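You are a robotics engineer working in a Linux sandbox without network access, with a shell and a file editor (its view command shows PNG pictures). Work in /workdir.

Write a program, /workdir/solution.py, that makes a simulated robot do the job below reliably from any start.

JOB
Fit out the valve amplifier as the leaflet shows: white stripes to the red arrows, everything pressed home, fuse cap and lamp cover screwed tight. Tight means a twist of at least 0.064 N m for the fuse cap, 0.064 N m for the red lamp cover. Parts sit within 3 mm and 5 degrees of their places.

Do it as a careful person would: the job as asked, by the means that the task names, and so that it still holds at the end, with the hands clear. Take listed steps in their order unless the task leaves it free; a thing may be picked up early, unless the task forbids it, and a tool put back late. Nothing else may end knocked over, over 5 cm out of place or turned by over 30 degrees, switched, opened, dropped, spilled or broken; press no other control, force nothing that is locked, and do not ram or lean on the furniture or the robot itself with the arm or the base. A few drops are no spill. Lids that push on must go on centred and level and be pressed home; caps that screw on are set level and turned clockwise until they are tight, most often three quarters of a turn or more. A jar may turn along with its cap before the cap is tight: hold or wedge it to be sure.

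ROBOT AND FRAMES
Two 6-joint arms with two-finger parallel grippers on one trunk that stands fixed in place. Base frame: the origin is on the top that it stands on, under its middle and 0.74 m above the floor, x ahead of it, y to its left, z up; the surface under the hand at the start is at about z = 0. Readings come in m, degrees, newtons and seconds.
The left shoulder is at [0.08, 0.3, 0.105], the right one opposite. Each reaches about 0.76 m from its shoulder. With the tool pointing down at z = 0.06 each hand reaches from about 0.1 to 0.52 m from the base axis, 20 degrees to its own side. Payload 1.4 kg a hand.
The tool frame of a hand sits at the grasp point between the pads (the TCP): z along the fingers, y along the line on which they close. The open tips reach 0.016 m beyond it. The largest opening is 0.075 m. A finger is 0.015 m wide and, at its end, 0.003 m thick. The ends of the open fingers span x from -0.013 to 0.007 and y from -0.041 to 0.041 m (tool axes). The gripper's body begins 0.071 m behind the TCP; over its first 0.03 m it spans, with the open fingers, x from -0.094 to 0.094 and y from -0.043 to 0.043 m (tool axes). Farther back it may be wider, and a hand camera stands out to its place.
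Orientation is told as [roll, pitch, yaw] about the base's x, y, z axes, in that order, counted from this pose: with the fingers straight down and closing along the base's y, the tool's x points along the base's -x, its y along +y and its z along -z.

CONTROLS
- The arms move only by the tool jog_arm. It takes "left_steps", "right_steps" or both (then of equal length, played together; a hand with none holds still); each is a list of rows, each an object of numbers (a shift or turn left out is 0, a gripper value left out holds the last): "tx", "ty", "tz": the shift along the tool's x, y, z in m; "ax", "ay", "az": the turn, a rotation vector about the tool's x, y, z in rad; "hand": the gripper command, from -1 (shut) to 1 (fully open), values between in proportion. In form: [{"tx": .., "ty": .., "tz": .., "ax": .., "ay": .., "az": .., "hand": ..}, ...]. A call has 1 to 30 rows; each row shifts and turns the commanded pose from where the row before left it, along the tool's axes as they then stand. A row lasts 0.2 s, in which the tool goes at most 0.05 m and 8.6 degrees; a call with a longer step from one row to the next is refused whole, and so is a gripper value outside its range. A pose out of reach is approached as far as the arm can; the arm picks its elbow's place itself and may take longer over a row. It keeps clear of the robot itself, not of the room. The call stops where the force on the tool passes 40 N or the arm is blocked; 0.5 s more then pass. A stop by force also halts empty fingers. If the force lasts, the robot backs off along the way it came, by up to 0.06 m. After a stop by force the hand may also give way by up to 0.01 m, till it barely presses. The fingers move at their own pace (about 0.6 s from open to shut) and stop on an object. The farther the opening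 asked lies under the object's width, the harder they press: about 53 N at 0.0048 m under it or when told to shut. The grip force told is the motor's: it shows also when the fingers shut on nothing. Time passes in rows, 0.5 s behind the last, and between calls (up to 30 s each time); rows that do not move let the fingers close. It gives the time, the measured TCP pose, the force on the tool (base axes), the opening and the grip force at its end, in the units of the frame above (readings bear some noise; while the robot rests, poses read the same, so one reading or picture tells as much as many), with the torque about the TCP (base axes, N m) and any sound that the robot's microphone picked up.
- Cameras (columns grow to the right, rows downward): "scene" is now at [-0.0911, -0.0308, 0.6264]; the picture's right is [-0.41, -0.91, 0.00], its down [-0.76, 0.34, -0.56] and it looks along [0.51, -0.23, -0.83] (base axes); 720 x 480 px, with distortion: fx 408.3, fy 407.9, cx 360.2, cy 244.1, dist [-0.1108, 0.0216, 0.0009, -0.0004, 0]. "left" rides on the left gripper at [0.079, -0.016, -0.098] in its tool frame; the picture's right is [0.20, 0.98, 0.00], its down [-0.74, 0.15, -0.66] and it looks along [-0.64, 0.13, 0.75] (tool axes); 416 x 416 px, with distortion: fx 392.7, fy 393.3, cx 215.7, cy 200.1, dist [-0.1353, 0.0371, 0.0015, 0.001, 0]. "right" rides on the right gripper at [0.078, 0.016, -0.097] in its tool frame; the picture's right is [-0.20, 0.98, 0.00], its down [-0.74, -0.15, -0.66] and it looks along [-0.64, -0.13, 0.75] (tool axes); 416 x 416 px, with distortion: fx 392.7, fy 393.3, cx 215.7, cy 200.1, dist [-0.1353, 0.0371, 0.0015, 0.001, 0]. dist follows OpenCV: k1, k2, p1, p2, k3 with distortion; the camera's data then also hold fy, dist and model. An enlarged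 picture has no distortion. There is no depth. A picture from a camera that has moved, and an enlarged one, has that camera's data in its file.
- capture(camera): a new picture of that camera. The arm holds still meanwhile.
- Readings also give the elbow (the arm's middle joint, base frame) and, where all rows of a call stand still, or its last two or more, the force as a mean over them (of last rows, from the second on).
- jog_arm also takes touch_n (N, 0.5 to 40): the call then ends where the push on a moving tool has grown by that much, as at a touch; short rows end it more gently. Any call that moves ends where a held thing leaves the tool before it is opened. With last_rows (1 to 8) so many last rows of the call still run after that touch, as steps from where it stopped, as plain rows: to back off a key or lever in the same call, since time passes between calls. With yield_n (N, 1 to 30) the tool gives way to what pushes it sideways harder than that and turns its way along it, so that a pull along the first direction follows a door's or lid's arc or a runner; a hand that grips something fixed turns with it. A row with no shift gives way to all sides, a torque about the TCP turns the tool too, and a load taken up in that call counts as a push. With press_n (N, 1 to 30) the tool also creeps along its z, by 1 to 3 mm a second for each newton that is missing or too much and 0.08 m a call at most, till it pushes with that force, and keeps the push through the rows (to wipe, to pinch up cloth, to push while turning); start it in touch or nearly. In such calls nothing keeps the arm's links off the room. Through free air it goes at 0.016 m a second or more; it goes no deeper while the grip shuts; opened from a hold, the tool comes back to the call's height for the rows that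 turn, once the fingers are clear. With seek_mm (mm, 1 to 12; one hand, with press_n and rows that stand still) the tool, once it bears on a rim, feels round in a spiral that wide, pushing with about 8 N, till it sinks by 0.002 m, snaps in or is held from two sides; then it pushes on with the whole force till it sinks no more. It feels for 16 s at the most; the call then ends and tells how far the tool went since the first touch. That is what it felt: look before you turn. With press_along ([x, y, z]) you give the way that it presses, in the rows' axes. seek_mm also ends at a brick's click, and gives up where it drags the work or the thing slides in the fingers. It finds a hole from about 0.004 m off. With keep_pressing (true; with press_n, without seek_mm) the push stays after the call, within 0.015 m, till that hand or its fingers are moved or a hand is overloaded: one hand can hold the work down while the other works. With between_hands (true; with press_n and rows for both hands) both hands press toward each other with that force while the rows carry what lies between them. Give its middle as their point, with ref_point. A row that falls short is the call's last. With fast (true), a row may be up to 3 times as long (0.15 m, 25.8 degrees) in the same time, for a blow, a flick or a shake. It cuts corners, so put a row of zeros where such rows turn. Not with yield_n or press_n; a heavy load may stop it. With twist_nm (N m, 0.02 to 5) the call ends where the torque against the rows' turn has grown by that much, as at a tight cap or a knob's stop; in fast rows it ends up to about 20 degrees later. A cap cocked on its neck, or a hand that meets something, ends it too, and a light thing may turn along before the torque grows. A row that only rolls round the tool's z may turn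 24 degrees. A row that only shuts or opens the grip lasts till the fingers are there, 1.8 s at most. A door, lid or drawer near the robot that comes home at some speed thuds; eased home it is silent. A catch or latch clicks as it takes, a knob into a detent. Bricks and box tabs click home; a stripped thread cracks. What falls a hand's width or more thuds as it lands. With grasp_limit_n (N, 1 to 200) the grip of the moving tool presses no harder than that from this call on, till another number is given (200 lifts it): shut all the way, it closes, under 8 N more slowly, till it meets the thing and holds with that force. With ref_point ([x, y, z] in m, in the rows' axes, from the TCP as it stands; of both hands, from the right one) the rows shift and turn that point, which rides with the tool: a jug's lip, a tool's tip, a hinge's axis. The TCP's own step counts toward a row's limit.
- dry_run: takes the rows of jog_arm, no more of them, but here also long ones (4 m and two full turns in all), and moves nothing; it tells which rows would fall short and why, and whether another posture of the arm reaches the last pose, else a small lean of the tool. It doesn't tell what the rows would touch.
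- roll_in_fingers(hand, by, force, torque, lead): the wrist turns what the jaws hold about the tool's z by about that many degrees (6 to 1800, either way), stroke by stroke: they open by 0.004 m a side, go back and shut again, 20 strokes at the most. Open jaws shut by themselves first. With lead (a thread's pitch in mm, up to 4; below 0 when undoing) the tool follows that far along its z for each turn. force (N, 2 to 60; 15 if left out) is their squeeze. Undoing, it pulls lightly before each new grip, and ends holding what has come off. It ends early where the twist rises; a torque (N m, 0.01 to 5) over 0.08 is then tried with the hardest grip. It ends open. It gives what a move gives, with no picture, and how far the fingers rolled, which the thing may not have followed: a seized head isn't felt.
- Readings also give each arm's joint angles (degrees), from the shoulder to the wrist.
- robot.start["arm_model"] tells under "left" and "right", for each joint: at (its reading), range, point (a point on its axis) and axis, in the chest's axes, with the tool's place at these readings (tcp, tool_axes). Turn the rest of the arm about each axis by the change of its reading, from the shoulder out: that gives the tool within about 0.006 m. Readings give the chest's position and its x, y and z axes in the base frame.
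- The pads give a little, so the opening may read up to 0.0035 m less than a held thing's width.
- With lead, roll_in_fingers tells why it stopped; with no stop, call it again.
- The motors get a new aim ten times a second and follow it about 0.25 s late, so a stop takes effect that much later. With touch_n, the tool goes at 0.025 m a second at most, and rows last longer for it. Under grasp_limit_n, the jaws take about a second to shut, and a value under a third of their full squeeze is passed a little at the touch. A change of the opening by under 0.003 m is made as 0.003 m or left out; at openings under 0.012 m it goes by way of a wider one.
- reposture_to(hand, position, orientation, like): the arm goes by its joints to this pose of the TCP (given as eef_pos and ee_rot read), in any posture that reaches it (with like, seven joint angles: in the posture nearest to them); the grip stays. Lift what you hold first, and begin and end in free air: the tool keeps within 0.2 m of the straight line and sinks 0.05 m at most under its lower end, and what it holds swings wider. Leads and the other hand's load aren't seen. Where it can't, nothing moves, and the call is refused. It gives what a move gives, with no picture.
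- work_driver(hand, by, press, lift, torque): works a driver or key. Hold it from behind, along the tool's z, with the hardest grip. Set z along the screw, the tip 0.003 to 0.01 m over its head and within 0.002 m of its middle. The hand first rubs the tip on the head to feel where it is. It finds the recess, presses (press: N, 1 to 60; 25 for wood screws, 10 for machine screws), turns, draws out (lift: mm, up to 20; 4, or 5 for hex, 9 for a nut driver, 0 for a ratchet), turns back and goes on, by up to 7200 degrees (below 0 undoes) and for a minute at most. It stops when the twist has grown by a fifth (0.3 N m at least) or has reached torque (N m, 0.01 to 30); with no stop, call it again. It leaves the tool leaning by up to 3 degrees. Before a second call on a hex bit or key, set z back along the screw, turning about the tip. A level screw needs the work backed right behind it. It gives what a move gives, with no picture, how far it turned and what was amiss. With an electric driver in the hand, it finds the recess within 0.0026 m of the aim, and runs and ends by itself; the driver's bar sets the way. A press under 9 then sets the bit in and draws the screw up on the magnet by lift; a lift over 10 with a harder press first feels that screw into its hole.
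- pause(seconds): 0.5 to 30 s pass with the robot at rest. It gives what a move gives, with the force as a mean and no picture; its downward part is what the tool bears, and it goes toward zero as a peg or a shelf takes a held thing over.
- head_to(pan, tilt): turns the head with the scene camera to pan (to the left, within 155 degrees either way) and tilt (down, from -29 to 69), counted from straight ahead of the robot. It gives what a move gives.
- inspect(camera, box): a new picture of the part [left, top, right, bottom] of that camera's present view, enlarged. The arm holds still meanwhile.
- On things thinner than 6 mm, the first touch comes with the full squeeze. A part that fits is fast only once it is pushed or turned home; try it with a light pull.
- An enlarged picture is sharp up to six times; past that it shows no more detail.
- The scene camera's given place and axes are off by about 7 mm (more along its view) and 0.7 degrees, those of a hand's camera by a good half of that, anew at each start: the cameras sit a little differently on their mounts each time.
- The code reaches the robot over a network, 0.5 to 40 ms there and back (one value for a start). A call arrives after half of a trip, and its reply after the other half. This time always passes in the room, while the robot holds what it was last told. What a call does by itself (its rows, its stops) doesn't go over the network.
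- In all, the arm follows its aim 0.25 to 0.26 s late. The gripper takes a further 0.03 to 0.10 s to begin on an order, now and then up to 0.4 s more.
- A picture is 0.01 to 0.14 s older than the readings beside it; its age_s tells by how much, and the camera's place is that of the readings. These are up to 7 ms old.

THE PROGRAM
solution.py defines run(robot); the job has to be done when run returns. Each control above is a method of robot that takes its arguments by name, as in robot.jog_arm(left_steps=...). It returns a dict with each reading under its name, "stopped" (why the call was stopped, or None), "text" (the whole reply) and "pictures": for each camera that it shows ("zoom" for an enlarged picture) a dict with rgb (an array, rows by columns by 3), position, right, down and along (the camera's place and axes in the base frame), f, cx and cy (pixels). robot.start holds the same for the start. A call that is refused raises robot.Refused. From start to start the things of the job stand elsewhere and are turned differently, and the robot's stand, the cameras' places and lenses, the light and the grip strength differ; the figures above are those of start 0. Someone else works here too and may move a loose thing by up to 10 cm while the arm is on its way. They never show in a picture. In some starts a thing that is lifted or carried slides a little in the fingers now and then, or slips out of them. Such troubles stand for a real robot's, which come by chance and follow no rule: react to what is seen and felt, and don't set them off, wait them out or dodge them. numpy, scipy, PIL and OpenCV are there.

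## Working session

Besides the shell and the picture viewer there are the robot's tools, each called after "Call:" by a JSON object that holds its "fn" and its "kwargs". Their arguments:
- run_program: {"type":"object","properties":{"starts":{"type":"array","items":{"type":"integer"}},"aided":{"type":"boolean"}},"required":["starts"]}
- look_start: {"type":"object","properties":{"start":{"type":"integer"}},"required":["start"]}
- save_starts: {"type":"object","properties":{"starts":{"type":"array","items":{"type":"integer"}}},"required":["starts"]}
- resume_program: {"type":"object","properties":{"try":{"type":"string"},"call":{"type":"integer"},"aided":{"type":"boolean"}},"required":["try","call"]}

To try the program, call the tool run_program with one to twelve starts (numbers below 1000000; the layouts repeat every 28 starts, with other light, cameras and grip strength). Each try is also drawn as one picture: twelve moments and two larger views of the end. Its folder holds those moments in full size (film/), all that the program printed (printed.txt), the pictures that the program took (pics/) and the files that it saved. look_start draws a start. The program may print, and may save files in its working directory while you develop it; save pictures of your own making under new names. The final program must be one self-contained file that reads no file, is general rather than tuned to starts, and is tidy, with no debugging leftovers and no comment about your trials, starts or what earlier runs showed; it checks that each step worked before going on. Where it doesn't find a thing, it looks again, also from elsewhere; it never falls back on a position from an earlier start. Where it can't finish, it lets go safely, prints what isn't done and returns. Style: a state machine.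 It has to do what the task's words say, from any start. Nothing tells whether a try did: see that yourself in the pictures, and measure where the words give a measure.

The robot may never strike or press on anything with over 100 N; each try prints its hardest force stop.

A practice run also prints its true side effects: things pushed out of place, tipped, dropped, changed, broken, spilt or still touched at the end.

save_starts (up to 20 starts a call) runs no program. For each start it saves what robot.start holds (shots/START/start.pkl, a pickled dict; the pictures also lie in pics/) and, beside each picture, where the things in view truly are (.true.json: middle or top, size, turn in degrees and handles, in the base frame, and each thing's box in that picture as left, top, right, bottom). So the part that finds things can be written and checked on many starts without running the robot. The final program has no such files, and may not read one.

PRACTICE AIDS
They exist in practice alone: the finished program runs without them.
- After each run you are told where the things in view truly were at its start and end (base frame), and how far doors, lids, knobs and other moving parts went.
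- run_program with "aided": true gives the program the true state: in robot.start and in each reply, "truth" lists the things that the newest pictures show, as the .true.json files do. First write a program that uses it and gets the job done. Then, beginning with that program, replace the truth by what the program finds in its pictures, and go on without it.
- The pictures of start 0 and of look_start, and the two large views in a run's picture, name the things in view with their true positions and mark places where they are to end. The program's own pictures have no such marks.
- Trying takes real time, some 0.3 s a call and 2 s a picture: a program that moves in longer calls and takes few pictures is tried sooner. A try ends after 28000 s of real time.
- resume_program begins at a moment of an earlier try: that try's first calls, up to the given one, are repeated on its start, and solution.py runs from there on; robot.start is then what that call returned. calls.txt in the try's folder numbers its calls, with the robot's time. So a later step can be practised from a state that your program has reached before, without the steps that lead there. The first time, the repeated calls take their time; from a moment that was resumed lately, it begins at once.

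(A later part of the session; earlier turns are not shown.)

```bash
cd /workdir; grep -n -E "===|TROUBLE|carry cpu" runs/044_start107/log.txt | awk -F: '{print $2 ":" $3}' | sed -e 's/choose cpu [0-9.]* //' -e 's/carry cpu [0-9.]* //' | awk '$1>900 && $1<1330 || $1>1900 && $1<2330' | cut -c1-110; echo; awk '$1>=1262 && $1<=1330' runs/044_start107/log.txt | cut -c1-130
```

```text
 905 -> SEAT [ -2. -62.  45.] toolz [ 50.9 -14.1 -84.9]:
 923 === short valve at [-71.3 315.3  45.4] stands 1 may_seat 1 cost 0.6 left:
 938 -> SEAT [ -2. 136.  45.] toolz [ 12.5  -4.6 -99.1]:
 950 === short valve at [-153.3   72.7   13.8] stands 0 may_seat 1 cost 3.6 left:
 971 -> hole [-75.9 321.8   8. ] toolz [ 21.8 -83.8 -50. ]:
 984 === short valve at [-76.9 322.2  46. ] stands 1 may_seat 1 cost 0.7 left:
1002 -> hole [-77.7 260.2   8. ] toolz [-12.1 -21.8 -96.8]:
1016 === short valve at [-78.2 259.2  46. ] stands 1 may_seat 1 cost 0.7 left:
1032 -> SEAT [-2. 74. 45.] toolz [ 26.7   0.9 -96.4]:
1048 === short valve at [235.  314.6  13.6] stands 0 may_seat 1 cost 4.7 left:
1067 -> lay [-141.3  414.    14.8] toolz [  0.7  48.2 -87.6]:
1073 === short valve at [-141.2  452.    14.1] stands 0 may_seat 1 cost 2.9 left:
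1093 -> hole [-79.7 259.7   8. ] toolz [ 83.8  20.8 -50.5]:
1106 === short valve at [-78.9 260.5  46. ] stands 1 may_seat 1 cost 1.0 left:
1122 -> hole [-78.9 260.5   8. ] toolz [ 13.3  23.2 -96.3]:
1143 === short valve at [-79.8 261.5  46. ] stands 1 may_seat 1 cost 0.8 left:
1153 -> hole [-79.8 261.5   8. ] toolz [ 13.1  21.2 -96.8]:
1165 === short valve at [-79.5 261.8  46. ] stands 1 may_seat 1 cost 0.8 left:
1175 -> hole [-79.5 261.8   8. ] toolz [ 13.   21.2 -96.8]:
1187 === short valve at [-80.3 261.8  46. ] stands 1 may_seat 1 cost 0.8 left:
1198 -> hole [-80.3 261.8   8. ] toolz [ 14.3  20.9 -96.7]:
1210 === short valve at [-80.4 262.6  46. ] stands 1 may_seat 1 cost 0.8 left:
1220 -> hole [-80.4 262.6   8. ] toolz [ 13.4  21.6 -96.7]:
1232 === short valve at [-81.6 262.6  46. ] stands 1 may_seat 1 cost 0.8 left:
1246 -> hole [-81.6 262.6   8. ] toolz [ 13.   21.3 -96.8]:
1258 === short valve at [-81.7 263.2  46. ] stands 1 may_seat 1 cost 0.8 left:
1269 -> hole [-81.7 263.2   8. ] toolz [ 13.1  21.4 -96.8]:
1282 === short valve at [-82.4 263.8  46. ] stands 1 may_seat 1 cost 0.8 left:
1292 -> hole [-82.4 263.8   8. ] toolz [ 13.3  21.2 -96.8]:
1304 === short valve at [-83.3 264.5  46. ] stands 1 may_seat 1 cost 0.8 left:
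1317 -> hole [-83.3 264.5   8. ] toolz [ 12.6  21.8 -96.8]:
1329 === short valve at [-83.7 264.6  46. ] stands 1 may_seat 1 cost 0.8 left:
1905 === short valve at [-88. 267.  46.] stands 1 may_seat 1 cost 0.8 left:
1916 -> hole [-88. 267.   8.] toolz [ 14.5  21.3 -96.6]:
1938 === short valve at [-88.2 267.6  46. ] stands 1 may_seat 1 cost 0.8 left:
1949 -> hole [-88.2 267.6   8. ] toolz [ 14.8  20.3 -96.8]:
1962 === short valve at [-87.5 267.6  46. ] stands 1 may_seat 1 cost 0.8 left:
1975 -> hole [-87.5 267.6   8. ] toolz [ 14.5  20.6 -96.8]:
2028 === short valve at [-88. 268.  46.] stands 1 may_seat 1 cost 0.8 left:
2040 -> hole [-88. 268.   8.] toolz [ 12.4  21.4 -96.9]:
2053 === short valve at [-88.8 268.4  46. ] stands 1 may_seat 1 cost 0.8 left:
2067 -> hole [-88.8 268.4   8. ] toolz [ 12.4  21.8 -96.8]:
2080 === short valve at [-89.1 268.7  46. ] stands 1 may_seat 1 cost 0.8 left:
2093 -> hole [-89.1 268.7   8. ] toolz [ 12.7  21.7 -96.8]:
2119 === short valve at [-88.8 269.   46. ] stands 1 may_seat 1 cost 0.8 left:
2131 -> hole [-88.8 269.    8. ] toolz [ 13.5  20.7 -96.9]:
2182 TROUBLE in set_down : the short valve does not go in
2188 -> hole [-84.9 330.8   8. ] toolz [  4.5 -23.6 -97.1]:
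2203 === short valve at [-84.8 330.   46. ] stands 1 may_seat 1 cost 0.8 left:
2214 -> SEAT [-2. 12. 45.] toolz [ 27.1  -0.6 -96.3]:
2237 === valve shield at [  91.9 -245.1   25.2] stands 0 may_seat 1 cost 3.6 right:
2263 -> lay [-200.8 -415.2   17.5] toolz [-18.6 -10.6 -97.7]:
2267 === valve shield at [-170.4 -397.9   17.5] stands 0 may_seat 1 cost 2.1 right:
2288 -> stand [-168.2   52.1    0. ] toolz [ 61.5  60.5 -50.6]:
2293 === valve shield at [-168.2   52.1   35. ] stands 1 may_seat 1 cost 0.7 left:
2315 -> SEAT [ -2. 136.  55.] toolz [ 18.3 -19.3 -96.4]:

1263    settled in 2.5 s [-0.3  0.9 -0.1]
1264    take w 26.7 miss [ 0.2  1.3 -0.2] F [ 0.  -1.1  1.3] toolz [ 14.7  24.3 -95.9] lean 16
1265    inhand #152 q 0.62 reg 0 stripe 1 d [-0.6  0.3 -0.2] [0.3 1.2 0.4] foot [-81.9 264.3  29.9] 
1265 grasp cpu 0.4 
1267    rack left n 4 True el 55 d [-0.6 -0.3] -0.1 cam moved [ 0.4 -0.1  0.3] [-0.  -0.1  0. ]
1269 carry cpu 0.2 -> hole [-81.7 263.2   8. ] toolz [ 13.1  21.4 -96.8]
1269    inhand #153 q 0.62 reg 0 stripe 1 d [-0.2  0.1  0.2] [ 0.   0.1 -0.1] foot [-80.2 263.1  39.3] 
1269    rack left n 2 True el 35 d [0.5 0.4] -0.0 cam moved [-0.1 -0.1 -0. ] [ 0.  0. -0.]
1272    hover miss [ 0.  -0.1 -0.5]
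1278    push 4.0 foot [-83.4 265.7   8.6] F [ 1.  -0.5  3.4]
1278    slide [-0.9  0.5  0. ] -> True foot [-83.3 264.8   8.1] aim [-82.4 263.8   8. ]
1282 set_down cpu 0.5 
1282 choose cpu 0.8 === short valve at [-82.4 263.8  46. ] stands 1 may_seat 1 cost 0.8 left
1283    rack left n 2 True el 33 d [-0.6  1.5] 0.1 cam moved [ 0.3 -0.   0.2] [ 0.  -0.1 -0. ]
1283    check #154 q 0.57 moved [-0.8 -0.3  0.7] stripe 1 or 1 
1283    level 0.7 -> [ 0.  -0.  -0.3]
1283 approach cpu 0.3 
1286    take w 26.7 miss [ 1.5  0.8 -1.4] F [ 0.1  0.8 -0.4] toolz [ 14.3  24.4 -95.9] lean 16
1288    inhand #155 q 0.61 reg 0 stripe 1 d [-0.4 -0.  -0.4] [-0.1  1.2  0.2] foot [-82.2 265.1  28.6] 
1288 grasp cpu 0.4 
1290    rack left n 3 True el 54 d [-0.2 -1.3] -0.2 cam moved [ 0.5 -0.   0.3] [-0.  -0.1  0. ]
1292 carry cpu 0.2 -> hole [-82.4 263.8   8. ] toolz [ 13.3  21.2 -96.8]
1292    inhand #156 q 0.60 reg 0 stripe 1 d [-0.2  0.1  0.3] [-0.   0.2  0.1] foot [-80.9 263.3  37.4] 
1292    rack left n 2 True el 35 d [-0.   0.2] -0.1 cam moved [ 0. -0.  0.] [-0. -0. -0.]
1295    hover miss [-1.2 -0.8 -1.6]
1300    push 4.0 foot [-84.2 265.8   8.8] F [ 2.  -1.4  0.3]
1301    slide [-0.9  0.5  0. ] -> True foot [-83.7 265.    8.7] aim [-83.3 264.5   8. ]
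1304 set_down cpu 0.5 
1304 choose cpu 0.9 === short valve at [-83.3 264.5  46. ] stands 1 may_seat 1 cost 0.8 left
1305    rack left n 3 True el 33 d [-0.   0.6] 0.1 cam moved [ 0.5 -0.1  0.3] [-0.  -0.1 -0. ]
1305    check #157 q 0.56 moved [-0.7  0.2  0.6] stripe 1 or 1 
1305    level 0.6 -> [ 0.  -0.  -0.2]
1305 approach cpu 0.3 
1310    settled in 3.8 s [0.6 0.4 0. ]
1311    take w 26.7 miss [ 0.4  1.3 -0.1] F [-0.9  0.   0.4] toolz [ 14.7  24.4 -95.9] lean 16
1312    inhand #158 q 0.60 reg 0 stripe 1 d [-0.4  0.5 -0.3] [0.4 1.2 0.2] foot [-83.6 265.6  30.8] 
1312 grasp cpu 0.4 
1315    rack left n 4 True el 54 d [-0.5 -1.2] -0.2 cam moved [ 0.5 -0.   0.3] [-0.  -0.1  0. ]
1317 carry cpu 0.3 -> hole [-83.3 264.5   8. ] toolz [ 12.6  21.8 -96.8]
1317    inhand #159 q 0.62 reg 0 stripe 1 d [ 0.  -0.   0.3] [-0.1  0.2 -0.1] foot [-81.5 265.3  38.8] 
1317    rack left n 2 True el 34 d [0.2 0.5] -0.1 cam moved [-0.1 -0.2 -0. ] [-0.  0. -0.]
1320    hover miss [-0.   0.6 -1.4]
1325    push 4.0 foot [-84.2 265.8   8.4] F [0.1 0.5 2.6]
1326    slide [-0.9  0.5  0. ] -> True foot [-84.  265.5   8.5] aim [-83.7 264.6   8. ]
1329 set_down cpu 0.5 
1329 choose cpu 0.8 === short valve at [-83.7 264.6  46. ] stands 1 may_seat 1 cost 0.8 left
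1330    rack left n 4 True el 34 d [ 0.3 -0. ] 0.1 cam moved [0.2 0.  0.2] [ 0. -0.  0.]
1330    check #160 q 0.57 moved [-0.8  0.3  0.6] stripe 1 or 1 
1330    level 0.6 -> [ 0.  -0.  -0.2]
1330 approach cpu 0.3 
```

```bash
cd /workdir; cat src/70_plan.py
```

```text
# ----------------------------------------------------------------------------
# Planning how a part gets to its seat, by way of rests where it is gripped anew
# ----------------------------------------------------------------------------

PARK = np.array([0, -45, 100, 20, 90, 0]) * DEG
SPINS = 24
SPIN_STEP = 2 * np.pi / SPINS
LEANS = np.array([0] + [sign * lean for lean in (8, 16, 24, 32, 40, 45, 50, 55, 60, 68, 79, 90, 105, 120) for sign in (1, -1)]) * DEG
FINGER_ROOM, PAD_GIVE, LEAST_GAP, LEAST_MARGIN, HOVER = 0.005, 0.001, 0.003, 3 * DEG, 0.035
HOPELESS, ARC_STEP = 20.0, 8 * DEG
DECK_RESTS = [(-0.066, -0.045), (0.03, 0.155), (0.0, -0.168)]
RACK_RESTS = [(-0.062, 0.0), (0.062, 0.0)]
TRAY_RESTS = [(x, y) for x in (-0.045, 0.02, 0.085) for y in (-0.04, 0.04)]


@functools.cache
def grasps_of(kind):
    """The ways to hold a part: for each the side, the opening and the tool's pose in the part's frame.

    The fingers close across the axis. With no lean they point down along it; the hand's camera is on the x side.
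    """
    heights, solids, grasps = np.linspace(0, kind.length, 100), Part(kind, pose()).solids(), []
    for height, lean in itertools.product(np.array(kind.holds) * MM, LEANS):
        bite = np.clip(kind.radius_at(height) - 0.006, 0.002, 0.006)
        tool = pose(axis_turn(1, lean) @ np.diag([1, -1, -1]), (0, 0, height)) @ pose(place=(0, 0, bite - TIP_Z))
        x, _, z = apply(inverse(tool), heights[:, None] * UP).T
        radius = kind.radius_at(heights[(z < TIP_Z) & (z > -0.04) & (x < FINGER_EDGE_X) & (x > finger_back(z))]).max()
        for side in SIDES:
            palm = hand_spheres(side, 0)
            palm = palm[palm[:, 2] < -0.06]
            if radius < kind.radius_at(height) + 0.0012 and gaps(solids, apply(tool, palm[:, :3]), palm[:, 3], floor=False) > 0.006:
                grasps.append((side, 2 * (kind.radius + FINGER_ROOM), tool))
    return grasps


def margins(calibration, side, joints):
    return joint_margin(joints - calibration.joint_errors(side, np.zeros(6)))


def empty_hand(side, opening, solids):
    """A router for the open hand while the other arm is parked."""
    return Router(side, solids + idle_arm(other_side(side), PARK), hand_spheres(side, opening))


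def room_for(calibration, router, tools):
    """The gap round the arm at tool poses; -1 where it does not reach."""
    joints = joints_for(router.side, tools)
    good = margins(calibration, router.side, joints) > LEAST_MARGIN / 2
    room = np.full(good.shape, -1.0)
    room[good] = router.gaps(joints[good])
    return room


def shut_gaps(solids, tools, widths):
    """How far the fingers stay from other things once they are shut to these widths."""
    shut, wide = hand_spheres("left", 0.0), hand_spheres("left", 1.0)
    fingers = (shut + (wide - shut) * np.asarray(widths)[..., None, None])[..., wide[:, 1] != shut[:, 1], :]
    return gaps(solids, apply(tools, fingers[..., :3]), fingers[..., 3], floor=False)


def way_off(calibration, router, tool, length):
    """The shift, between the fingers, by which the tool best gets clear from a pose, and the least gap on that way."""
    back, inward = -tool[:3, 2], unit((arm_root(router.side) - tool[:3, 3]) * (1, 1, 0))
    ways = np.array([back, back + 0.5 * UP, back + 2 * UP, UP, UP + 0.5 * inward, back + UP + inward, back + 0.5 * inward, back + 2 * inward,
                     UP - 0.4 * inward, UP - inward])
    ways = length * unit(ways - np.outer(ways @ tool[:3, 1], tool[:3, 1]))
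    shares = np.array([0.15, 0.4, 0.7, 1.0])
    room = room_for(calibration, router, shifted(tool, ways[:, None] * shares[:, None]))
    best = np.argmax(np.minimum(room, 0.002 + 0.01 * shares).sum(1) + 3 * np.minimum(room.min(1), 0.003) - 0.0002 * np.arange(len(ways)))
    return ways[best], room[best].min()


def way_from(calibration, bench, part, side, opening, tool):
    """The same for the open hand, so far that it is well clear of the part."""
    router, hand = empty_hand(side, opening, bench.obstacles([part]) + part.solids()), hand_spheres(side, opening)
    way = None
    for length in (HOVER, 0.05, 0.065, 0.08):
        longer, room = way_off(calibration, router, tool, length)
        if way is not None and room < 0:
            break
        way = longer
        if gaps(part.solids(), apply(shifted(tool, way), hand[:, :3]), hand[:, 3], floor=False) > 0.009:
            break
    return way, room


@dataclass(eq=False)
class Rest:
    """A pose in which a part may be, but for its spin, and how far it has to be lifted from there."""

    frame: np.ndarray
    lift: float = 0.02
    cost: float = 0.0


class Hole(Rest):
    """A rest in the rack, which a valve finds as it does a seat."""

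    rim = RACK_TOP - 0.002
    ledges, play, slide, slant = (rim,), 0.0008, 0.0065, 20 * DEG


@dataclass
class Pick:
    """How a part is taken: the open hand comes to the tool pose from that pose shifted by the way."""

    cost: float
    side: str
    opening: float
    tool: np.ndarray
    way: np.ndarray


def rest_of(part):
    """The rest in which a part is, and its spin there."""
    if part.stands:
        return Rest(part.frame, max(part.depth + 0.007, 0.02)), 0
    frame = along_axis(part.frame[:3, 2], part.frame[:3, 3])
    return Rest(frame), round(heading((inverse(frame) @ part.frame)[:3, 0]) / SPIN_STEP)


def free_rests(bench, part, solids):
    """Places where a part can be put down: lying on the mat, standing on something flat, or in the rack."""
    kind, spots = part.kind, level_grid((0.1, 0.56), (-0.8, 0.7), 0.0, 0.025).reshape(-1, 3)
    spots = spots[on_mat(bench.site, spots, 0.08)]
    room = np.min([gaps(solids, spots[:, None] + height * UP, 0.0, floor=False) for height in (0.003, 0.03)], 0)
    reach = np.min([abs(np.linalg.norm(spots - arm_root(side) * (1, 1, 0), axis=1) - 0.3) for side in SIDES], 0)
    merit, rests = np.where((room > min(kind.length / 2 + 0.012, FAR - 0.001)) & (reach < 0.2), room - 0.1 * reach, -np.inf), []
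    for _ in range(14):
        spot = spots[np.argmax(merit)]
        if np.isinf(merit.max()):
            break
        merit[np.linalg.norm(spots - spot, axis=1) < 0.08] = -np.inf
        feet, axes = bench.laid(kind, np.tile(spot, (12, 1)), heading(circle(12)))
        rests += [Rest(along_axis(axis, foot), cost=0.2) for foot, axis in zip(feet, axes)]
        if kind.radius > 0.004 and not kind.stripe:
            rests.append(Rest(pose(place=spot), cost=0.1))
    raised = [Hole(bench.rack @ flat_pose(*hole, 0, RACK_FOOT), 0.032, 0.3) for hole in RACK_HOLES if kind.stripe]
    for frame, top, places in ((bench.chassis, DECK_Z, DECK_RESTS), (bench.rack, RACK_TOP, RACK_RESTS), (bench.tray, TRAY_TOP, TRAY_RESTS)):
        raised += [Rest(frame @ flat_pose(*place, 0, top), cost=0.3) for place in places if 0.006 < kind.radius < 0.012]
    above = [rest.frame[:3, 3] + (rest.lift - 0.02 + kind.radius + 0.012) * UP for rest in raised]
    return rests + list(itertools.compress(raised, gaps(solids, np.reshape(above, (-1, 1, 3)), kind.radius, floor=False) > 0.006))


def crowding(gap):
    return 0.8 * np.clip(1.3 - gap / 0.01, 0, 1) ** 2 + 0.15 * np.clip(1 - gap / 0.03, 0, 1)


class Reaches:
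    """All the ways in which an arm can hold a part at some rests; the fields are arrays of equal length."""

    def __init__(self, calibration, solids, part, rests, grasps, slant=0.15):
        frames, lifts = np.reshape([rest.frame for rest in rests], (-1, 4, 4)), np.array([rest.lift for rest in rests])
        holds = spun(np.arange(SPINS) * SPIN_STEP)[:, None] @ np.array([tool for _, _, tool in grasps])
        upward = np.einsum("ri,sgij->rsgj", frames[:, 2, :3], holds[..., :3, 1:3])
        level = (upward[..., 1] < -0.45) & (abs(upward[..., 0]) < slant)
        cameras = np.array([tool @ calibration.mount(side) for side, _, tool in grasps])[:, :3, 3]
        facing, rows = abs(unit(cameras - UP * part.kind.length / 2)[:, 2]), []
        hidden = 0.3 * (facing > END_ON) + 0.5 * (facing > np.cos(13 * DEG)) * bool(part.kind.stripe)
        for side, opening in sorted({grasp[:2] for grasp in grasps}):
            rest, spin, grasp = np.nonzero(level & [grasp[:2] == (side, opening) for grasp in grasps])
            tools = frames[rest] @ holds[spin, grasp]
            joints, above = (joints_for(side, shifted(tools, share * lifts[rest, None] * UP)) for share in (0, 1))
            margin = np.minimum(margins(calibration, side, joints), margins(calibration, side, above))
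            good, router = np.flatnonzero(margin > LEAST_MARGIN), empty_hand(side, opening, solids)
            for batch in np.array_split(good, 1 + len(good) // 400):
                gap = router.gaps(joints[batch])
                cost = crowding(gap) + 0.2 * np.clip(1 - margin[batch] / (15 * DEG), 0, 1) + 0.25 * (1 + tools[batch, 2, 2])
                cost += abs(tools[batch, 2, 1]) + hidden[grasp[batch]] + part.dislike(side, joints[batch])
                rows.append(np.column_stack([rest[batch], spin[batch], grasp[batch], cost, joints[batch]])[gap > LEAST_GAP])
        table = np.concatenate(rows)
        self.rest, self.spin, self.grasp = table[:, :3].T.astype(int)
        self.cost, self.joints = table[:, 3], table[:, 4:]

    def least(self, rows, count, values):
        """For each row and spin, the least of these ways' costs added to a table's values at the opposite spin."""
        best = np.full((count, SPINS), np.inf)
        np.minimum.at(best, rows, self.cost[:, None] + np.take_along_axis(values, (self.spin[:, None] - np.arange(SPINS)) % SPINS, 1))
        return best


def detour(posture, joints):
    """The cost of getting from where the arm is; it makes a new plan keep to the last one."""
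    return 0.3 * np.tanh(sweep(posture, joints) / 8)


class TightSpot:
    """The search for some hold on a part that is too far away or too close to other things for the plain ones.

    A hold is given by the tool's three angles, the height on the part, how far the fingertips pass
    its axis, where across the pads that lies, how much the way in is steeper than the tool, and how
    much nearer one finger comes to the part than the other.
    """

    def __init__(self, calibration, solids, part, side, posture, haste):
        self.calibration, self.part, self.side, self.posture, self.haste = calibration, part, side, posture, haste
        kind, self.router = part.kind, empty_hand(side, 0.0, solids)
        self.low = np.array([-75 * DEG, -60 * DEG, -np.pi, 0.018 if kind.stripe else 0.003, 0.0015, -0.01, 0.0, -kind.radius / 4])
        self.high = np.array([75 * DEG, 60 * DEG, np.pi, kind.length - 0.004, 0.008, 0.004, 1.5, kind.radius / 4])
        heights = np.union1d(kind.heights, np.linspace(0, kind.length, 9))[:, None, None]
        self.skin = apply(part.frame, (heights * UP + kind.radius_at(heights) * circle(12)).reshape(-1, 3))
        self.shut = hand_spheres(side, 0.0)
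        self.parting = hand_spheres(side, 1.0) - self.shut

    def holds(self, values):
        """Tool poses, openings and ways in."""
        pitch, slant, roll, height, bite, across, steeper, aside = np.clip(values, self.low, self.high).T
        turn = axis_turn(2, heading(self.part.middle - arm_root(self.side))) @ axis_turn(1, pitch) @ axis_turn(0, slant)
        pad = np.column_stack([np.maximum(across, finger_back(TIP_Z - bite) + 0.003), 0 * bite, TIP_Z - bite])
        tools = pose(turn @ axis_turn(2, roll) @ TOOL_DOWN, self.part.point(height)) @ pose(place=-pad)
        x, y, z = np.moveaxis(apply(inverse(tools), self.skin), -1, 0)
        between = (z < TIP_Z + 0.006) & (x < FINGER_EDGE_X + 0.006) & (x > finger_back(z) - 0.006)
        half = np.maximum(np.where(between, abs(y), 0).max(1), self.part.kind.radius_at(height))
        return shifted(tools, aside[:, None] * tools[:, :3, 1]), 2 * (half + 0.0035), HOVER * unit(steeper[:, None] * UP - tools[:, :3, 2])

    def rate(self, values):
        """How good holds are, and their least gaps."""
        tools, openings, ways = self.holds(values)
        skew = np.arcsin(np.minimum(abs(tools[:, :3, 1] @ self.part.frame[:3, 2]), 1))
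        path = joints_for(self.side, shifted(tools, np.array([0, 0.5, 1])[:, None, None] * ways))
        good = (margins(self.calibration, self.side, path).min(0) > LEAST_MARGIN) & (openings < FULL_OPENING)
        good &= (skew < 25 * DEG) | (self.part.kind.length < 0.03)
        palm, room = self.shut[self.shut[:, 2] < -0.06], np.full(len(values), -1.0)
        if good.any():
            self.router.on_tool = self.shut + self.parting * openings[good, None, None]
            room[good] = np.min([self.router.gaps(joints[good]) for joints in path] + [
                gaps(self.part.solids(), apply(tools[good], palm[:, :3]), palm[:, 3], floor=False),
                shut_gaps(self.router.solids, tools[good], 2 * self.part.kind.radius_at(values[good, 3]) - PAD_GIVE)], 0)
        merit = np.minimum(room, 0.007) + 0.8 * np.clip(values[:, 4], 0, 0.005) - 0.007 * np.minimum(skew, 100 * DEG - skew)
        bother = 0.01 * self.haste * detour(self.posture, path[2]) + 0.003 * self.part.dislike(self.side, path[0])
        bother -= 0.3 * np.minimum(own_arm_gaps(self.side, path[0]), 0)
        lean = np.arccos(np.clip(-tools[:, :3, 2] @ self.part.frame[:3, 2], -1, 1))
        if self.part.kind.length < 0.05:
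            bother += 0.004 * np.clip(lean - 50 * DEG, 0, 50 * DEG) + 0.1 * abs(values[:, 3] - self.part.kind.holds[-1] * MM)
        else:
            bother += 0.3 * np.maximum(0.012 - self.part.kind.from_ends(values[:, 3]), 0)
        return merit - np.nan_to_num(bother) - 0.002 * abs(tools[:, 2, 1]) - 0.6 * abs(values[:, 7]), room

    def picks(self):
        """Some good holds that differ from one another; after setbacks, a light brush against other things is put up with."""
        values = np.random.default_rng(self.part.setbacks).uniform(self.low, self.high, (6000, len(self.low)))
        least = 0.0005 - 0.001 * min(self.part.setbacks, 3)
        merits, found = self.rate(values)[0], []
        spread = (self.high - self.low) * (0.06, 0.06, 0.025, 0.15, 0.2, 0.2, 0.2, 0.2)
        while len(found) < 6 and merits.max() > -0.5:
            seed = values[np.argmax(merits)]
            merits[np.linalg.norm(values[:, :3] - seed[:3], axis=1) < 0.5] = -1
            found.append(seed + climb(lambda offsets, _: self.rate(seed + offsets)[0], spread, 8, 64))
        holds = zip(*self.rate(np.array(found)), *self.holds(np.array(found))) if found else ()
        return [Pick(HOPELESS / 2 - 100 * merit, self.side, opening, tool, way) for merit, room, tool, opening, way in holds if room > least]


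class Plan:
    """What it costs to bring a part to one of some seats, from each rest and each grasp, at each spin of its stripe.

    Rests keep clear of the later solids, which are those of the parts still to be seated.
    """

    def __init__(self, calibration, bench, part, seats, later):
        self.calibration, self.bench, self.part, self.seats, self.later = calibration, bench, part, seats, later
        kind, solids = part.kind, bench.obstacles([part]) + later
        self.grasps = grasps_of(kind)
        self.rests = free_rests(bench, part, solids)
        between = Reaches(calibration, solids, part, self.rests, self.grasps)
        self.to_seat = np.full((len(self.grasps), SPINS), np.inf)
        ways = self.seat_ways(self.grasps)
        np.minimum.at(self.to_seat, (ways.grasp, ways.spin), ways.cost)
        if not kind.stripe:
            self.to_seat[:] = self.to_seat.min(1, keepdims=True)
        self.by_rest = np.full(self.to_seat.shape, np.inf)
        for _ in range(4):
            onward = between.least(between.rest, len(self.rests), np.minimum(self.to_seat, self.by_rest)[between.grasp])
            self.from_rest = np.minimum(onward, HOPELESS) + np.array([1 + rest.cost for rest in self.rests])[:, None]
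            self.by_rest = between.least(between.grasp, len(self.grasps), self.from_rest[between.rest])

    def seat_ways(self, grasps):
        kind = self.part.kind
        rests = [Rest(seat.frame(self.bench.chassis), seat.lift) for seat in self.seats]
        ways = Reaches(self.calibration, self.bench.obstacles([self.part]), self.part, rests, grasps)
        lean = np.array([np.arctan2(-tool[0, 2], -tool[2, 2]) for _, _, tool in grasps])[ways.grasp]
        ways.cost += (10 if kind in SCREWED else 4) * ((lean - 12 * DEG) / (45 * DEG)) ** 2
        foot = apply(inverse(np.array([tool @ self.calibration.mount(side) for side, _, tool in grasps])), [(0, 0, -self.seats[0].view)])[:, 0]
        ways.cost += 6 * np.maximum(-foot[:, 1] / foot[:, 2] - 0.36, 0)[ways.grasp]
        if kind.stripe:
            turn = abs(wrap(ways.spin * SPIN_STEP))
            ways.cost += np.where((turn < 50 * DEG) & (lean > -20 * DEG), 0.3 * turn, np.inf)
        return ways

    def pick(self, may_seat, rig, haste=1):
        """How the part is best taken from where it is, or None; the more haste, the nearer to where the arms stand."""
        rest, spin = rest_of(self.part)
        solids, postures = self.bench.obstacles([self.part]), {side: rig.joints(side) for side in SIDES}
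        ways = Reaches(self.calibration, solids, self.part, [rest], self.grasps, 0.3)
        facing = abs(wrap(np.arange(SPINS) * SPIN_STEP)) < 1.5 * SPIN_STEP
        direct = may_seat & (facing | self.part.stripe_seen | (not self.part.kind.stripe))
        onward = np.minimum(np.where(direct, self.to_seat, np.inf), self.by_rest)
        now = np.array([postures[side] for side, _, _ in self.grasps])[ways.grasp]
        costs = ways.cost + onward[ways.grasp, (ways.spin - spin) % SPINS] + haste * detour(now, ways.joints)
        for index in np.argsort(costs)[:min(25, np.sum(costs < HOPELESS))]:
            side, opening, _ = self.grasps[ways.grasp[index]]
            tool = tool_pose(side, ways.joints[index])
            way, room = way_from(self.calibration, self.bench, self.part, side, opening, tool)
            width = 2 * self.part.kind.radius_at(pinched(self.part.kind, inverse(tool) @ self.part.frame)[1]) - PAD_GIVE
            if min(room, shut_gaps(solids, tool, width)) > 0.002 and rig.would_reach(side, tool):
                return Pick(costs[index], side, opening, tool, way)
        picks = [pick for side in SIDES for pick in TightSpot(self.calibration, solids, self.part, side, postures[side], haste).picks()]
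        return next((pick for pick in sorted(picks, key=lambda pick: pick.cost) if rig.would_reach(pick.side, pick.tool)), None)

    def puts(self, side, opening, grip, may_seat, may_rack):
        """The seats and rests for a part that is held so, best first, each with the part's pose there."""
        spin = heading(inverse(grip)[:3, 1]) + np.pi / 2
        whole, choices = round(spin / SPIN_STEP), []
        if may_seat:
            turn = whole * SPIN_STEP if self.part.kind.stripe else spin
            ways = self.seat_ways([(side, opening, spun(-turn) @ inverse(grip))])
            costs = np.where((ways.spin == whole % SPINS) | (not self.part.kind.stripe), ways.cost, np.inf)
            choices += [(cost, self.seats[rest], self.seats[rest].frame(self.bench.chassis) @ spun(at * SPIN_STEP - turn))
                        for cost, rest, at in zip(costs, ways.rest, ways.spin)]
        solids = self.bench.obstacles([self.part])
        router = empty_hand(side, opening, solids)
        for rests, later in ((self.rests, self.later), (self.rests, []), (self.tipped_rests(), [])):
            ways = Reaches(self.calibration, solids + later, self.part, rests, [(side, opening, spun(-spin) @ inverse(grip))], 0.75)
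            costs = ways.cost + (self.from_rest[ways.rest, (ways.spin - whole) % SPINS] if rests is self.rests else 0)
            choices += [(cost, rests[rest], rests[rest].frame @ spun(at * SPIN_STEP - spin))
                        for cost, rest, at in zip(costs, ways.rest, ways.spin) if may_rack or not isinstance(rests[rest], Hole)]
            for cost, place, frame in sorted((choice for choice in choices if np.isfinite(choice[0])), key=lambda choice: choice[0])[:40]:
                column = shifted(frame @ inverse(grip), np.linspace(0, place.lift, 5)[:, None] * UP)
                if room_for(self.calibration, router, column).min() > 0.001:
                    yield place, frame
            choices = []

    def tipped_rests(self):
        """Poses on the mat from which the part falls over into a rest, for a hold that allows nothing better."""
        rests = []
        for rest, tip in itertools.product(self.rests, (-50 * DEG, -25 * DEG, 25 * DEG, 50 * DEG)):
            if abs(rest.frame[2, 2]) < 0.8 and (abs(tip) < 30 * DEG or self.part.kind.length < 0.05):
                frame = rest.frame @ pose(axis_turn(1, tip))
                middle = apply(rest.frame, UP * self.part.kind.length / 2) - apply(frame, UP * self.part.kind.length / 2)
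                rests.append(Rest(shifted(frame, np.append(middle[:2], 0.0015 - Part(self.part.kind, frame).corners()[:, 2].min()))))
        return rests


def pressing_hold(calibration, bench, part):
    """How the fingertips best come down on the top of a part in its seat; or None."""
    kind = part.kind
    opening = 2 * (kind.radius_at(kind.length - 0.003) - 0.0045)
    tools = pose(axis_turn(1, LEANS[:11]) @ np.diag([1, -1, -1]), kind.length * UP) @ pose(place=-TIP_Z * UP)
    grasps = [(side, opening, tool) for side in SIDES for tool in tools]
    ways = Reaches(calibration, bench.obstacles([part]), part, [Rest(part.frame, 0.01)], grasps)
    costs = ways.cost + 6 * (np.tile(LEANS[:11], 2)[ways.grasp] - 8 * DEG) ** 2
    for index in np.argsort(costs)[:25]:
        side = grasps[ways.grasp[index]][0]
        tool = tool_pose(side, ways.joints[index])
        way, room = way_from(calibration, bench, part, side, opening, shifted(tool, 0.004 * UP))
        if room > 0.002:
            return Pick(costs[index], side, opening, tool, way)
    return None


def turning_hold(calibration, bench, part):
    """The hold on a cap in which it can be turned farthest, and the tool's poses clockwise from there; or None for both."""
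    spins, holds = -np.arange(0, 2 * np.pi - 0.01, ARC_STEP), []
    for side, opening, grasp in grasps_of(part.kind):
        tools = pose(place=part.frame[:3, 3]) @ spun(spins) @ grasp
        room = room_for(calibration, empty_hand(side, opening, bench.obstacles([part])), tools)
        joints = joints_for(side, tools)
        free = (room > 0.004) & (sweep(joints, np.roll(joints, 1, 0)) < 3) & (grasp[2, 2] < -0.6)
        free &= apply(grasp, TIP_Z * UP)[2] < part.kind.holds[0] * MM
        for first in np.flatnonzero(free):
            arc = (first + np.arange(min(np.argmin(np.roll(free, -first)), 20))) % len(spins)
            if len(arc) > 3:
                cost = 20 / len(arc) + crowding(room[arc].min()) + 3 * (1 + grasp[2, 2]) + part.dislike(side, joints[first])
                holds.append((cost, side, opening, tools[arc]))
    for cost, side, opening, tools in sorted(holds, key=lambda hold: hold[0])[:25]:
        way, room = way_from(calibration, bench, part, side, opening, tools[0])
        if room > 0.002:
            return Pick(cost, side, opening, tools[0], way), tools
    return None, None
```

```bash
cd /workdir; cat /tmp/w/f3.py; cat /tmp/w/sub.py; sed -n '/^class Part/,/^class Seat/p' src/50_parts.py
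```

```text
import sys; sys.path.insert(0,'/workdir/dev')
from rec import *
import sol
d=pickle.load(open(f'/workdir/runs/039_start7/m/018.pkl','rb')); d['p']=thaw(d['pic']); d['name']='x'
B=bench_for(d); K=CAPACITOR; C=Calibration(pickle.load(open('/workdir/shots/7/start.pkl','rb')))
class R:
    def joints(s,side): return PARK
    def would_reach(s,*a): return True
f,a=B.laid(K,apply(B.chassis,(.351,.252,.017)),np.array(215*DEG)); p=Part(K,resting_frame(f,a),quality=1); B.parts.append(p)
seat=[s for s in leaflet_seats() if s.kind is K][0]
for p.setbacks in (0,3):
    pk=Plan(C,B,p,[seat],[]).pick(True,R()); print(pk and (pk.cost,pk.side,pk.opening,pk.tool[:3,2]*100))
print([np.linalg.norm(p.middle-arm_root(s)) for s in SIDES])
def sub(f,a,b,n=1):
    f='/workdir/src/'+f.replace('.py','')+'.py' if '/' not in f else f
    s=open(f).read(); assert s.count(a)>=1,(f,a); assert n==0 or s.count(a)==1,('many',f,a); open(f,'w').write(s.replace(a,b))
def between(f,a,z,b):
    """replace from a up to (not including) z"""
    f='/workdir/src/'+f.replace('.py','')+'.py' if '/' not in f else f
    s=open(f).read(); assert s.count(a)==1,(f,a,s.count(a)); i=s.index(a); j=s.index(z,i+1) if z else len(s); open(f,'w').write(s[:i]+b+s[j:])
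class Part:
    """A part; the x of its frame points to where its stripe is or most likely is.

    It is fitted if it is to stay in the seat that it is in.
    """

    kind: Kind
    frame: np.ndarray
    quality: float = 0.0
    seat: "Seat" = None
    fitted: bool = False
    oriented: bool = False
    examined: bool = False
    handled: bool = False
    safe: bool = False
    setbacks: int = 0
    shunned: list = field(default_factory=list)
    stripe_seen: bool = False
    no_stripe: np.ndarray = field(default_factory=lambda: np.zeros(len(STRIPE_ANGLES), bool))

    def point(self, height):
        return self.frame[:3, 3] + np.multiply.outer(height, self.frame[:3, 2])

    @property
    def middle(self):
        return self.point(self.kind.length / 2)

    @property
    def stands(self):
        return abs(self.frame[2, 2]) > 0.8

    @property
    def is_tipped(self):
        return self.stands and abs(self.frame[2, 2]) < np.cos(9 * DEG)

    def move_to(self, foot, axis):
        """Takes a new pose and keeps the spin, unless the part is turned end for end."""
        if axis @ self.frame[:3, 2] > 0:
            self.frame = along_axis(axis, foot, self.frame[:3, 0])
        else:
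            self.frame, self.stripe_seen, self.no_stripe = resting_frame(foot, axis), False, np.zeros_like(self.no_stripe)

    @property
    def sure(self):
        return self.handled or self.quality > self.kind.least

    @property
    def suspect(self):
        """Whether so many tries to take it have failed that it may not be there at all."""
        return not self.handled and self.setbacks >= 2

    @property
    def in_rack(self):
        return bool(self.kind.stripe) and self.stands and abs(self.frame[2, 3] - RACK_FOOT) < 0.006

    @property
    def in_stand(self):
        return self.kind is FUSE and self.stands and abs(self.frame[2, 3] - TRAY_TOP) < 0.003

    @property
    def depth(self):
        """How far it has to be drawn straight up to come free."""
        return self.seat.rim - self.seat.level + 0.011 if self.seat else 0.025 * (self.in_rack or self.in_stand)

    def dislike(self, side, joints):
        """A cost for postures near those in which something has gone wrong with this part."""
        return sum(2.5 * np.exp(-(sweep(joints, bad) / 3) ** 2) for arm, bad in self.shunned if arm == side)

    def corners(self):
        return np.concatenate([solid.corners() for solid in self.solids()])

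    def solids(self):
        kind = self.kind
        if kind.stripe:
            return [cylinder(self.frame, 0.0142, 0.002, 0.04), cylinder(self.frame, kind.radius, 0.028, kind.length)]
        return [cylinder(self.frame, kind.radius, 0, kind.length)]

    def spheres(self):
        """Spheres (x, y, z, radius) that fill the part, in its own frame."""
        kind, spheres = self.kind, []
        ball = min(kind.radius / 2, 0.006)
        for height in np.linspace(ball, kind.length - ball, 2 + int(kind.length / 0.022)):
            out = max(kind.radius_at(height) - ball, 0)
            spheres += [(out * x, out * y, height, ball) for x, y, _ in circle(6)]
        return np.array(spheres)


DECK_MIDDLE, DECK_HALF = (0.004, -0.002), (0.095, 0.19)
FUSE_HOLDER, LAMP_HOLDER = (-0.0637, -0.086), (-0.0637, -0.148)
RACK_HALF, RACK_TOP, RACK_FOOT = (0.124, 0.062), 0.022, 0.008
RACK_HOLES = [(x, y) for x in (-0.093, -0.031, 0.031, 0.093) for y in (-0.031, 0.031)]
TRAY_HALF, TRAY_TOP = (0.124, 0.07), 0.008
FUSE_STANDS, STAND_TOP = [(-0.092, 0.04), (-0.092, -0.006)], 0.02
LEAFLET_LEAN, LEAFLET_HEIGHT, LEAFLET_HALF = 30 * DEG, 0.305, 0.21
MAT = (-0.405, -0.5), (0.375, 0.55)


def on_mat(site, points, border=0.0):
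    flat = apply(inverse(site), points)[..., :2]
    return np.all((flat > np.add(MAT[0], border)) & (flat < np.subtract(MAT[1], border)), -1)


def beside(frame, half, points):
    """How far points lie beside a board."""
    return np.linalg.norm(np.maximum(abs(apply(inverse(frame), points)[..., :2]) - half, 0), axis=-1)


class Bench:
    """The chassis, what stands round it, and the parts that are known.

    The site is where the chassis was first seen. The deck counts as ground once a part has been lost.
    """

    def __init__(self, chassis):
        self.site, self.chassis, self.parts, self.has_lost = chassis, chassis, [], False
        self.rack, self.tray = chassis @ flat_pose(0.02, 0.288, 0), chassis @ flat_pose(0.02, -0.3, 0)
        self.leaflet = chassis @ flat_pose(0.18, -0.002, 0)

    @property
    def deck(self):
        return self.chassis @ flat_pose(*DECK_MIDDLE, 0)

    def move_chassis(self, chassis):
        """Takes a better pose of the chassis, and with it of what is so far only known by it."""
        change, self.site, self.chassis = chassis @ inverse(self.site), chassis, chassis
        self.rack, self.tray, self.leaflet = change @ self.rack, change @ self.tray, change @ self.leaflet

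    def push_chassis(self, chassis):
        """Takes the pose to which the chassis has been pushed, with all that is on it."""
        for part in self.parts:
            if beside(self.deck, DECK_HALF, part.middle) == 0 and part.middle[2] > DECK_Z:
                part.frame = chassis @ inverse(self.chassis) @ part.frame
        self.chassis = chassis

    def fixtures(self):
        """What both hides things and stands in the way."""
        chassis = self.chassis
        sheet = self.leaflet @ pose(axis_turn(1, LEAFLET_LEAN))
        return trunk_solids() + [
            box(self.deck, (-DECK_HALF[0], -DECK_HALF[1], -0.1), (*DECK_HALF, DECK_Z)),
            box(chassis, (0.042, -0.181, 0), (0.087, -0.093, 0.124)), box(chassis, (0.042, 0.131, 0), (0.091, 0.184, 0.105)),
            cylinder(chassis, 0.0095, 0, 0.075, FUSE_HOLDER), cylinder(chassis, 0.0066, 0, 0.081, FUSE_HOLDER),
            cylinder(chassis, 0.0095, 0, 0.0625, LAMP_HOLDER), cylinder(chassis, 0.0066, 0, 0.069, LAMP_HOLDER),
            box(self.rack, (-RACK_HALF[0], -RACK_HALF[1], -0.1), (*RACK_HALF, RACK_TOP)),
            box(self.tray, (-TRAY_HALF[0], -TRAY_HALF[1], -0.1), (*TRAY_HALF, TRAY_TOP)),
            box(sheet, (0, -LEAFLET_HALF, 0), (0.004, LEAFLET_HALF, LEAFLET_HEIGHT)),
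            cylinder(self.site, 0.095, -0.1, 0.03, (0.095, 0.505))]

    def obstacles(self, without=()):
        site = self.site
        room = [box(site, (-1, MAT[0][1] - 0.2, 0), (1, MAT[0][1] - 0.005, 1.5)), box(site, (MAT[1][0], -1, 0), (0.6, 1.5, 1.5)),
                box(self.leaflet, (0.06, -LEAFLET_HALF, 0), (0.2, LEAFLET_HALF, 0.1)),
                box(site, (0.1, 0.68, 0), (0.4, 1.2, 0.28)), cylinder(site, 0.06, 0, 0.075, (0.095, 0.505))]
        room += [cylinder(self.chassis, 0.003, 0, 0.069, shaft) for shaft in SHAFTS]
        room += [cylinder(self.tray, 0.009, 0, STAND_TOP, stand) for stand in FUSE_STANDS]
        return self.fixtures() + room + [solid for part in self.parts if part not in without for solid in part.solids()]

    def without(self, part):
        bench = copy.copy(self)
        bench.parts = [other for other in self.parts if other is not part]
        return bench

    def missing(self, kind):
        return sum(part.kind is kind and part.sure and not part.suspect for part in self.parts) < kind.count

    def loose(self, kind=None):
        return [part for part in self.parts if not part.fitted and kind in (None, part.kind)]

    def part_in(self, seat):
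        return next((part for part in self.parts if part.seat is seat), None)

    def move_rack(self, rack):
        for part in self.parts:
            if part.in_rack:
                part.frame = rack @ inverse(self.rack) @ part.frame
        self.rack = rack

    def ground(self, sight, pixels):
        """Where the rays of these pixels meet the ground."""
        places = sight.picture.on_level(pixels, 0.001)
        for frame, half, top in ((self.tray, TRAY_HALF, TRAY_TOP), (self.rack, RACK_HALF, RACK_TOP)):
            above = sight.picture.on_level(pixels, top + 0.001)
            inside = [np.all(abs(apply(inverse(frame), points)[:, :2]) < np.add(half, 0.002), 1) for points in (above, places)]
            places = np.where(np.any(inside, 0)[:, None], above, places)
        above = sight.picture.on_level(pixels, DECK_Z + 0.001)
        return np.where(self.has_lost & (beside(self.deck, DECK_HALF, above) == 0)[:, None], above, places)

    def ground_cells(self):
        """Points just above all the open ground."""
        cells = apply(self.site, level_grid(*np.transpose(MAT), 0.008, 0.015).reshape(-1, 3))
        cells[:, 2] += np.minimum(self.level_at(cells), DECK_Z if self.has_lost else RACK_TOP)
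        return cells[(gaps(self.fixtures(), cells[:, None], 0.005, floor=False) > 0) & (self.chance_of_parts(cells) > 0)]

    def chance_of_parts(self, points):
        """How likely a part is to be at these places: within an arm's reach, and hardly behind the leaflet."""
        reach = np.min([np.linalg.norm(points - arm_root(side), axis=1) for side in SIDES], 0)
        chance = (reach < 0.72) * on_mat(self.site, points, 0.015) * np.interp(points[:, 0], (0.03, 0.12), (0.0, 1.0))
        return chance * np.where(self.is_open(points), 1.0, 0.1)

    def is_open(self, points):
        """Whether these places lie over the mat, and not over the leaflet's foot."""
        flat = apply(inverse(self.leaflet), points)
        return on_mat(self.site, points) & ((flat[..., 0] < 0) | (abs(flat[..., 1]) > LEAFLET_HALF))

    def level_at(self, points):
        """The height of the mat, the tray, the rack or the deck at these places."""
        boards = ((self.tray, TRAY_HALF, TRAY_TOP), (self.rack, RACK_HALF, RACK_TOP), (self.deck, DECK_HALF, DECK_Z))
        return np.max([top * (beside(frame, half, points) == 0) for frame, half, top in boards], 0)

    def hole_near(self, point):
        """The bottom of the rack's nearest hole."""
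        holes = apply(self.rack, np.insert(RACK_HOLES, 2, RACK_FOOT, axis=1))
        return holes[np.argmin(np.linalg.norm(holes - point, axis=1))]

    def stood(self, kind, place, upright=True):
        """The foot and axis of a part that stands at that place."""
        ground = self.level_at(place)
        ground = RACK_FOOT if kind.stripe and upright and ground == RACK_TOP else ground
        return np.array([*place[:2], ground if upright else ground + kind.length]), UP if upright else -UP

    def rested(self, part, way=1):
        """The foot and axis with which a part rests that is about as it is thought to be, or else the other way round."""
        axis = way * part.frame[:3, 2]
        if part.seat or part.is_tipped:
            return part.frame[:3, 3], axis if part.is_tipped else UP
        return self.stood(part.kind, part.middle, axis[2] > 0) if part.stands else self.laid(part.kind, part.middle, heading(axis))

    def laid(self, kind, middles, headings):
        """Feet and axes of a part that has come to lie at these places, maybe with one end up on the tray."""
        level = np.stack([np.cos(headings), np.sin(headings), 0 * headings], -1)
        along = np.union1d(kind.heights, np.linspace(0, kind.length, 9)) - kind.length / 2
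        radii = kind.radius_at(along + kind.length / 2)
        off = beside(self.tray, TRAY_HALF, middles[..., None, :] + along[:, None] * level[..., None, :])
        on_tray = np.where(off < radii, TRAY_TOP + np.sqrt(np.maximum(radii ** 2 - off ** 2, 0)), 0)
        ground = self.level_at(middles)[..., None]
        least = np.maximum(radii + ground * (ground > TRAY_TOP), on_tray)
        rises = np.arange(-12, 13) * DEG * (1 if kind.length > 0.03 else 0.42)
        middle_z = (least[..., None, :] - rises[:, None] * along).max(-1)
        rise = rises[np.argmin(middle_z + 1e-4 * abs(rises), -1)]
        axes = unit(level + rise[..., None] * UP)
        return middles * (1, 1, 0) + middle_z.min(-1)[..., None] * UP - axes * kind.length / 2, axes


@dataclass(eq=False)
class Seat:
```

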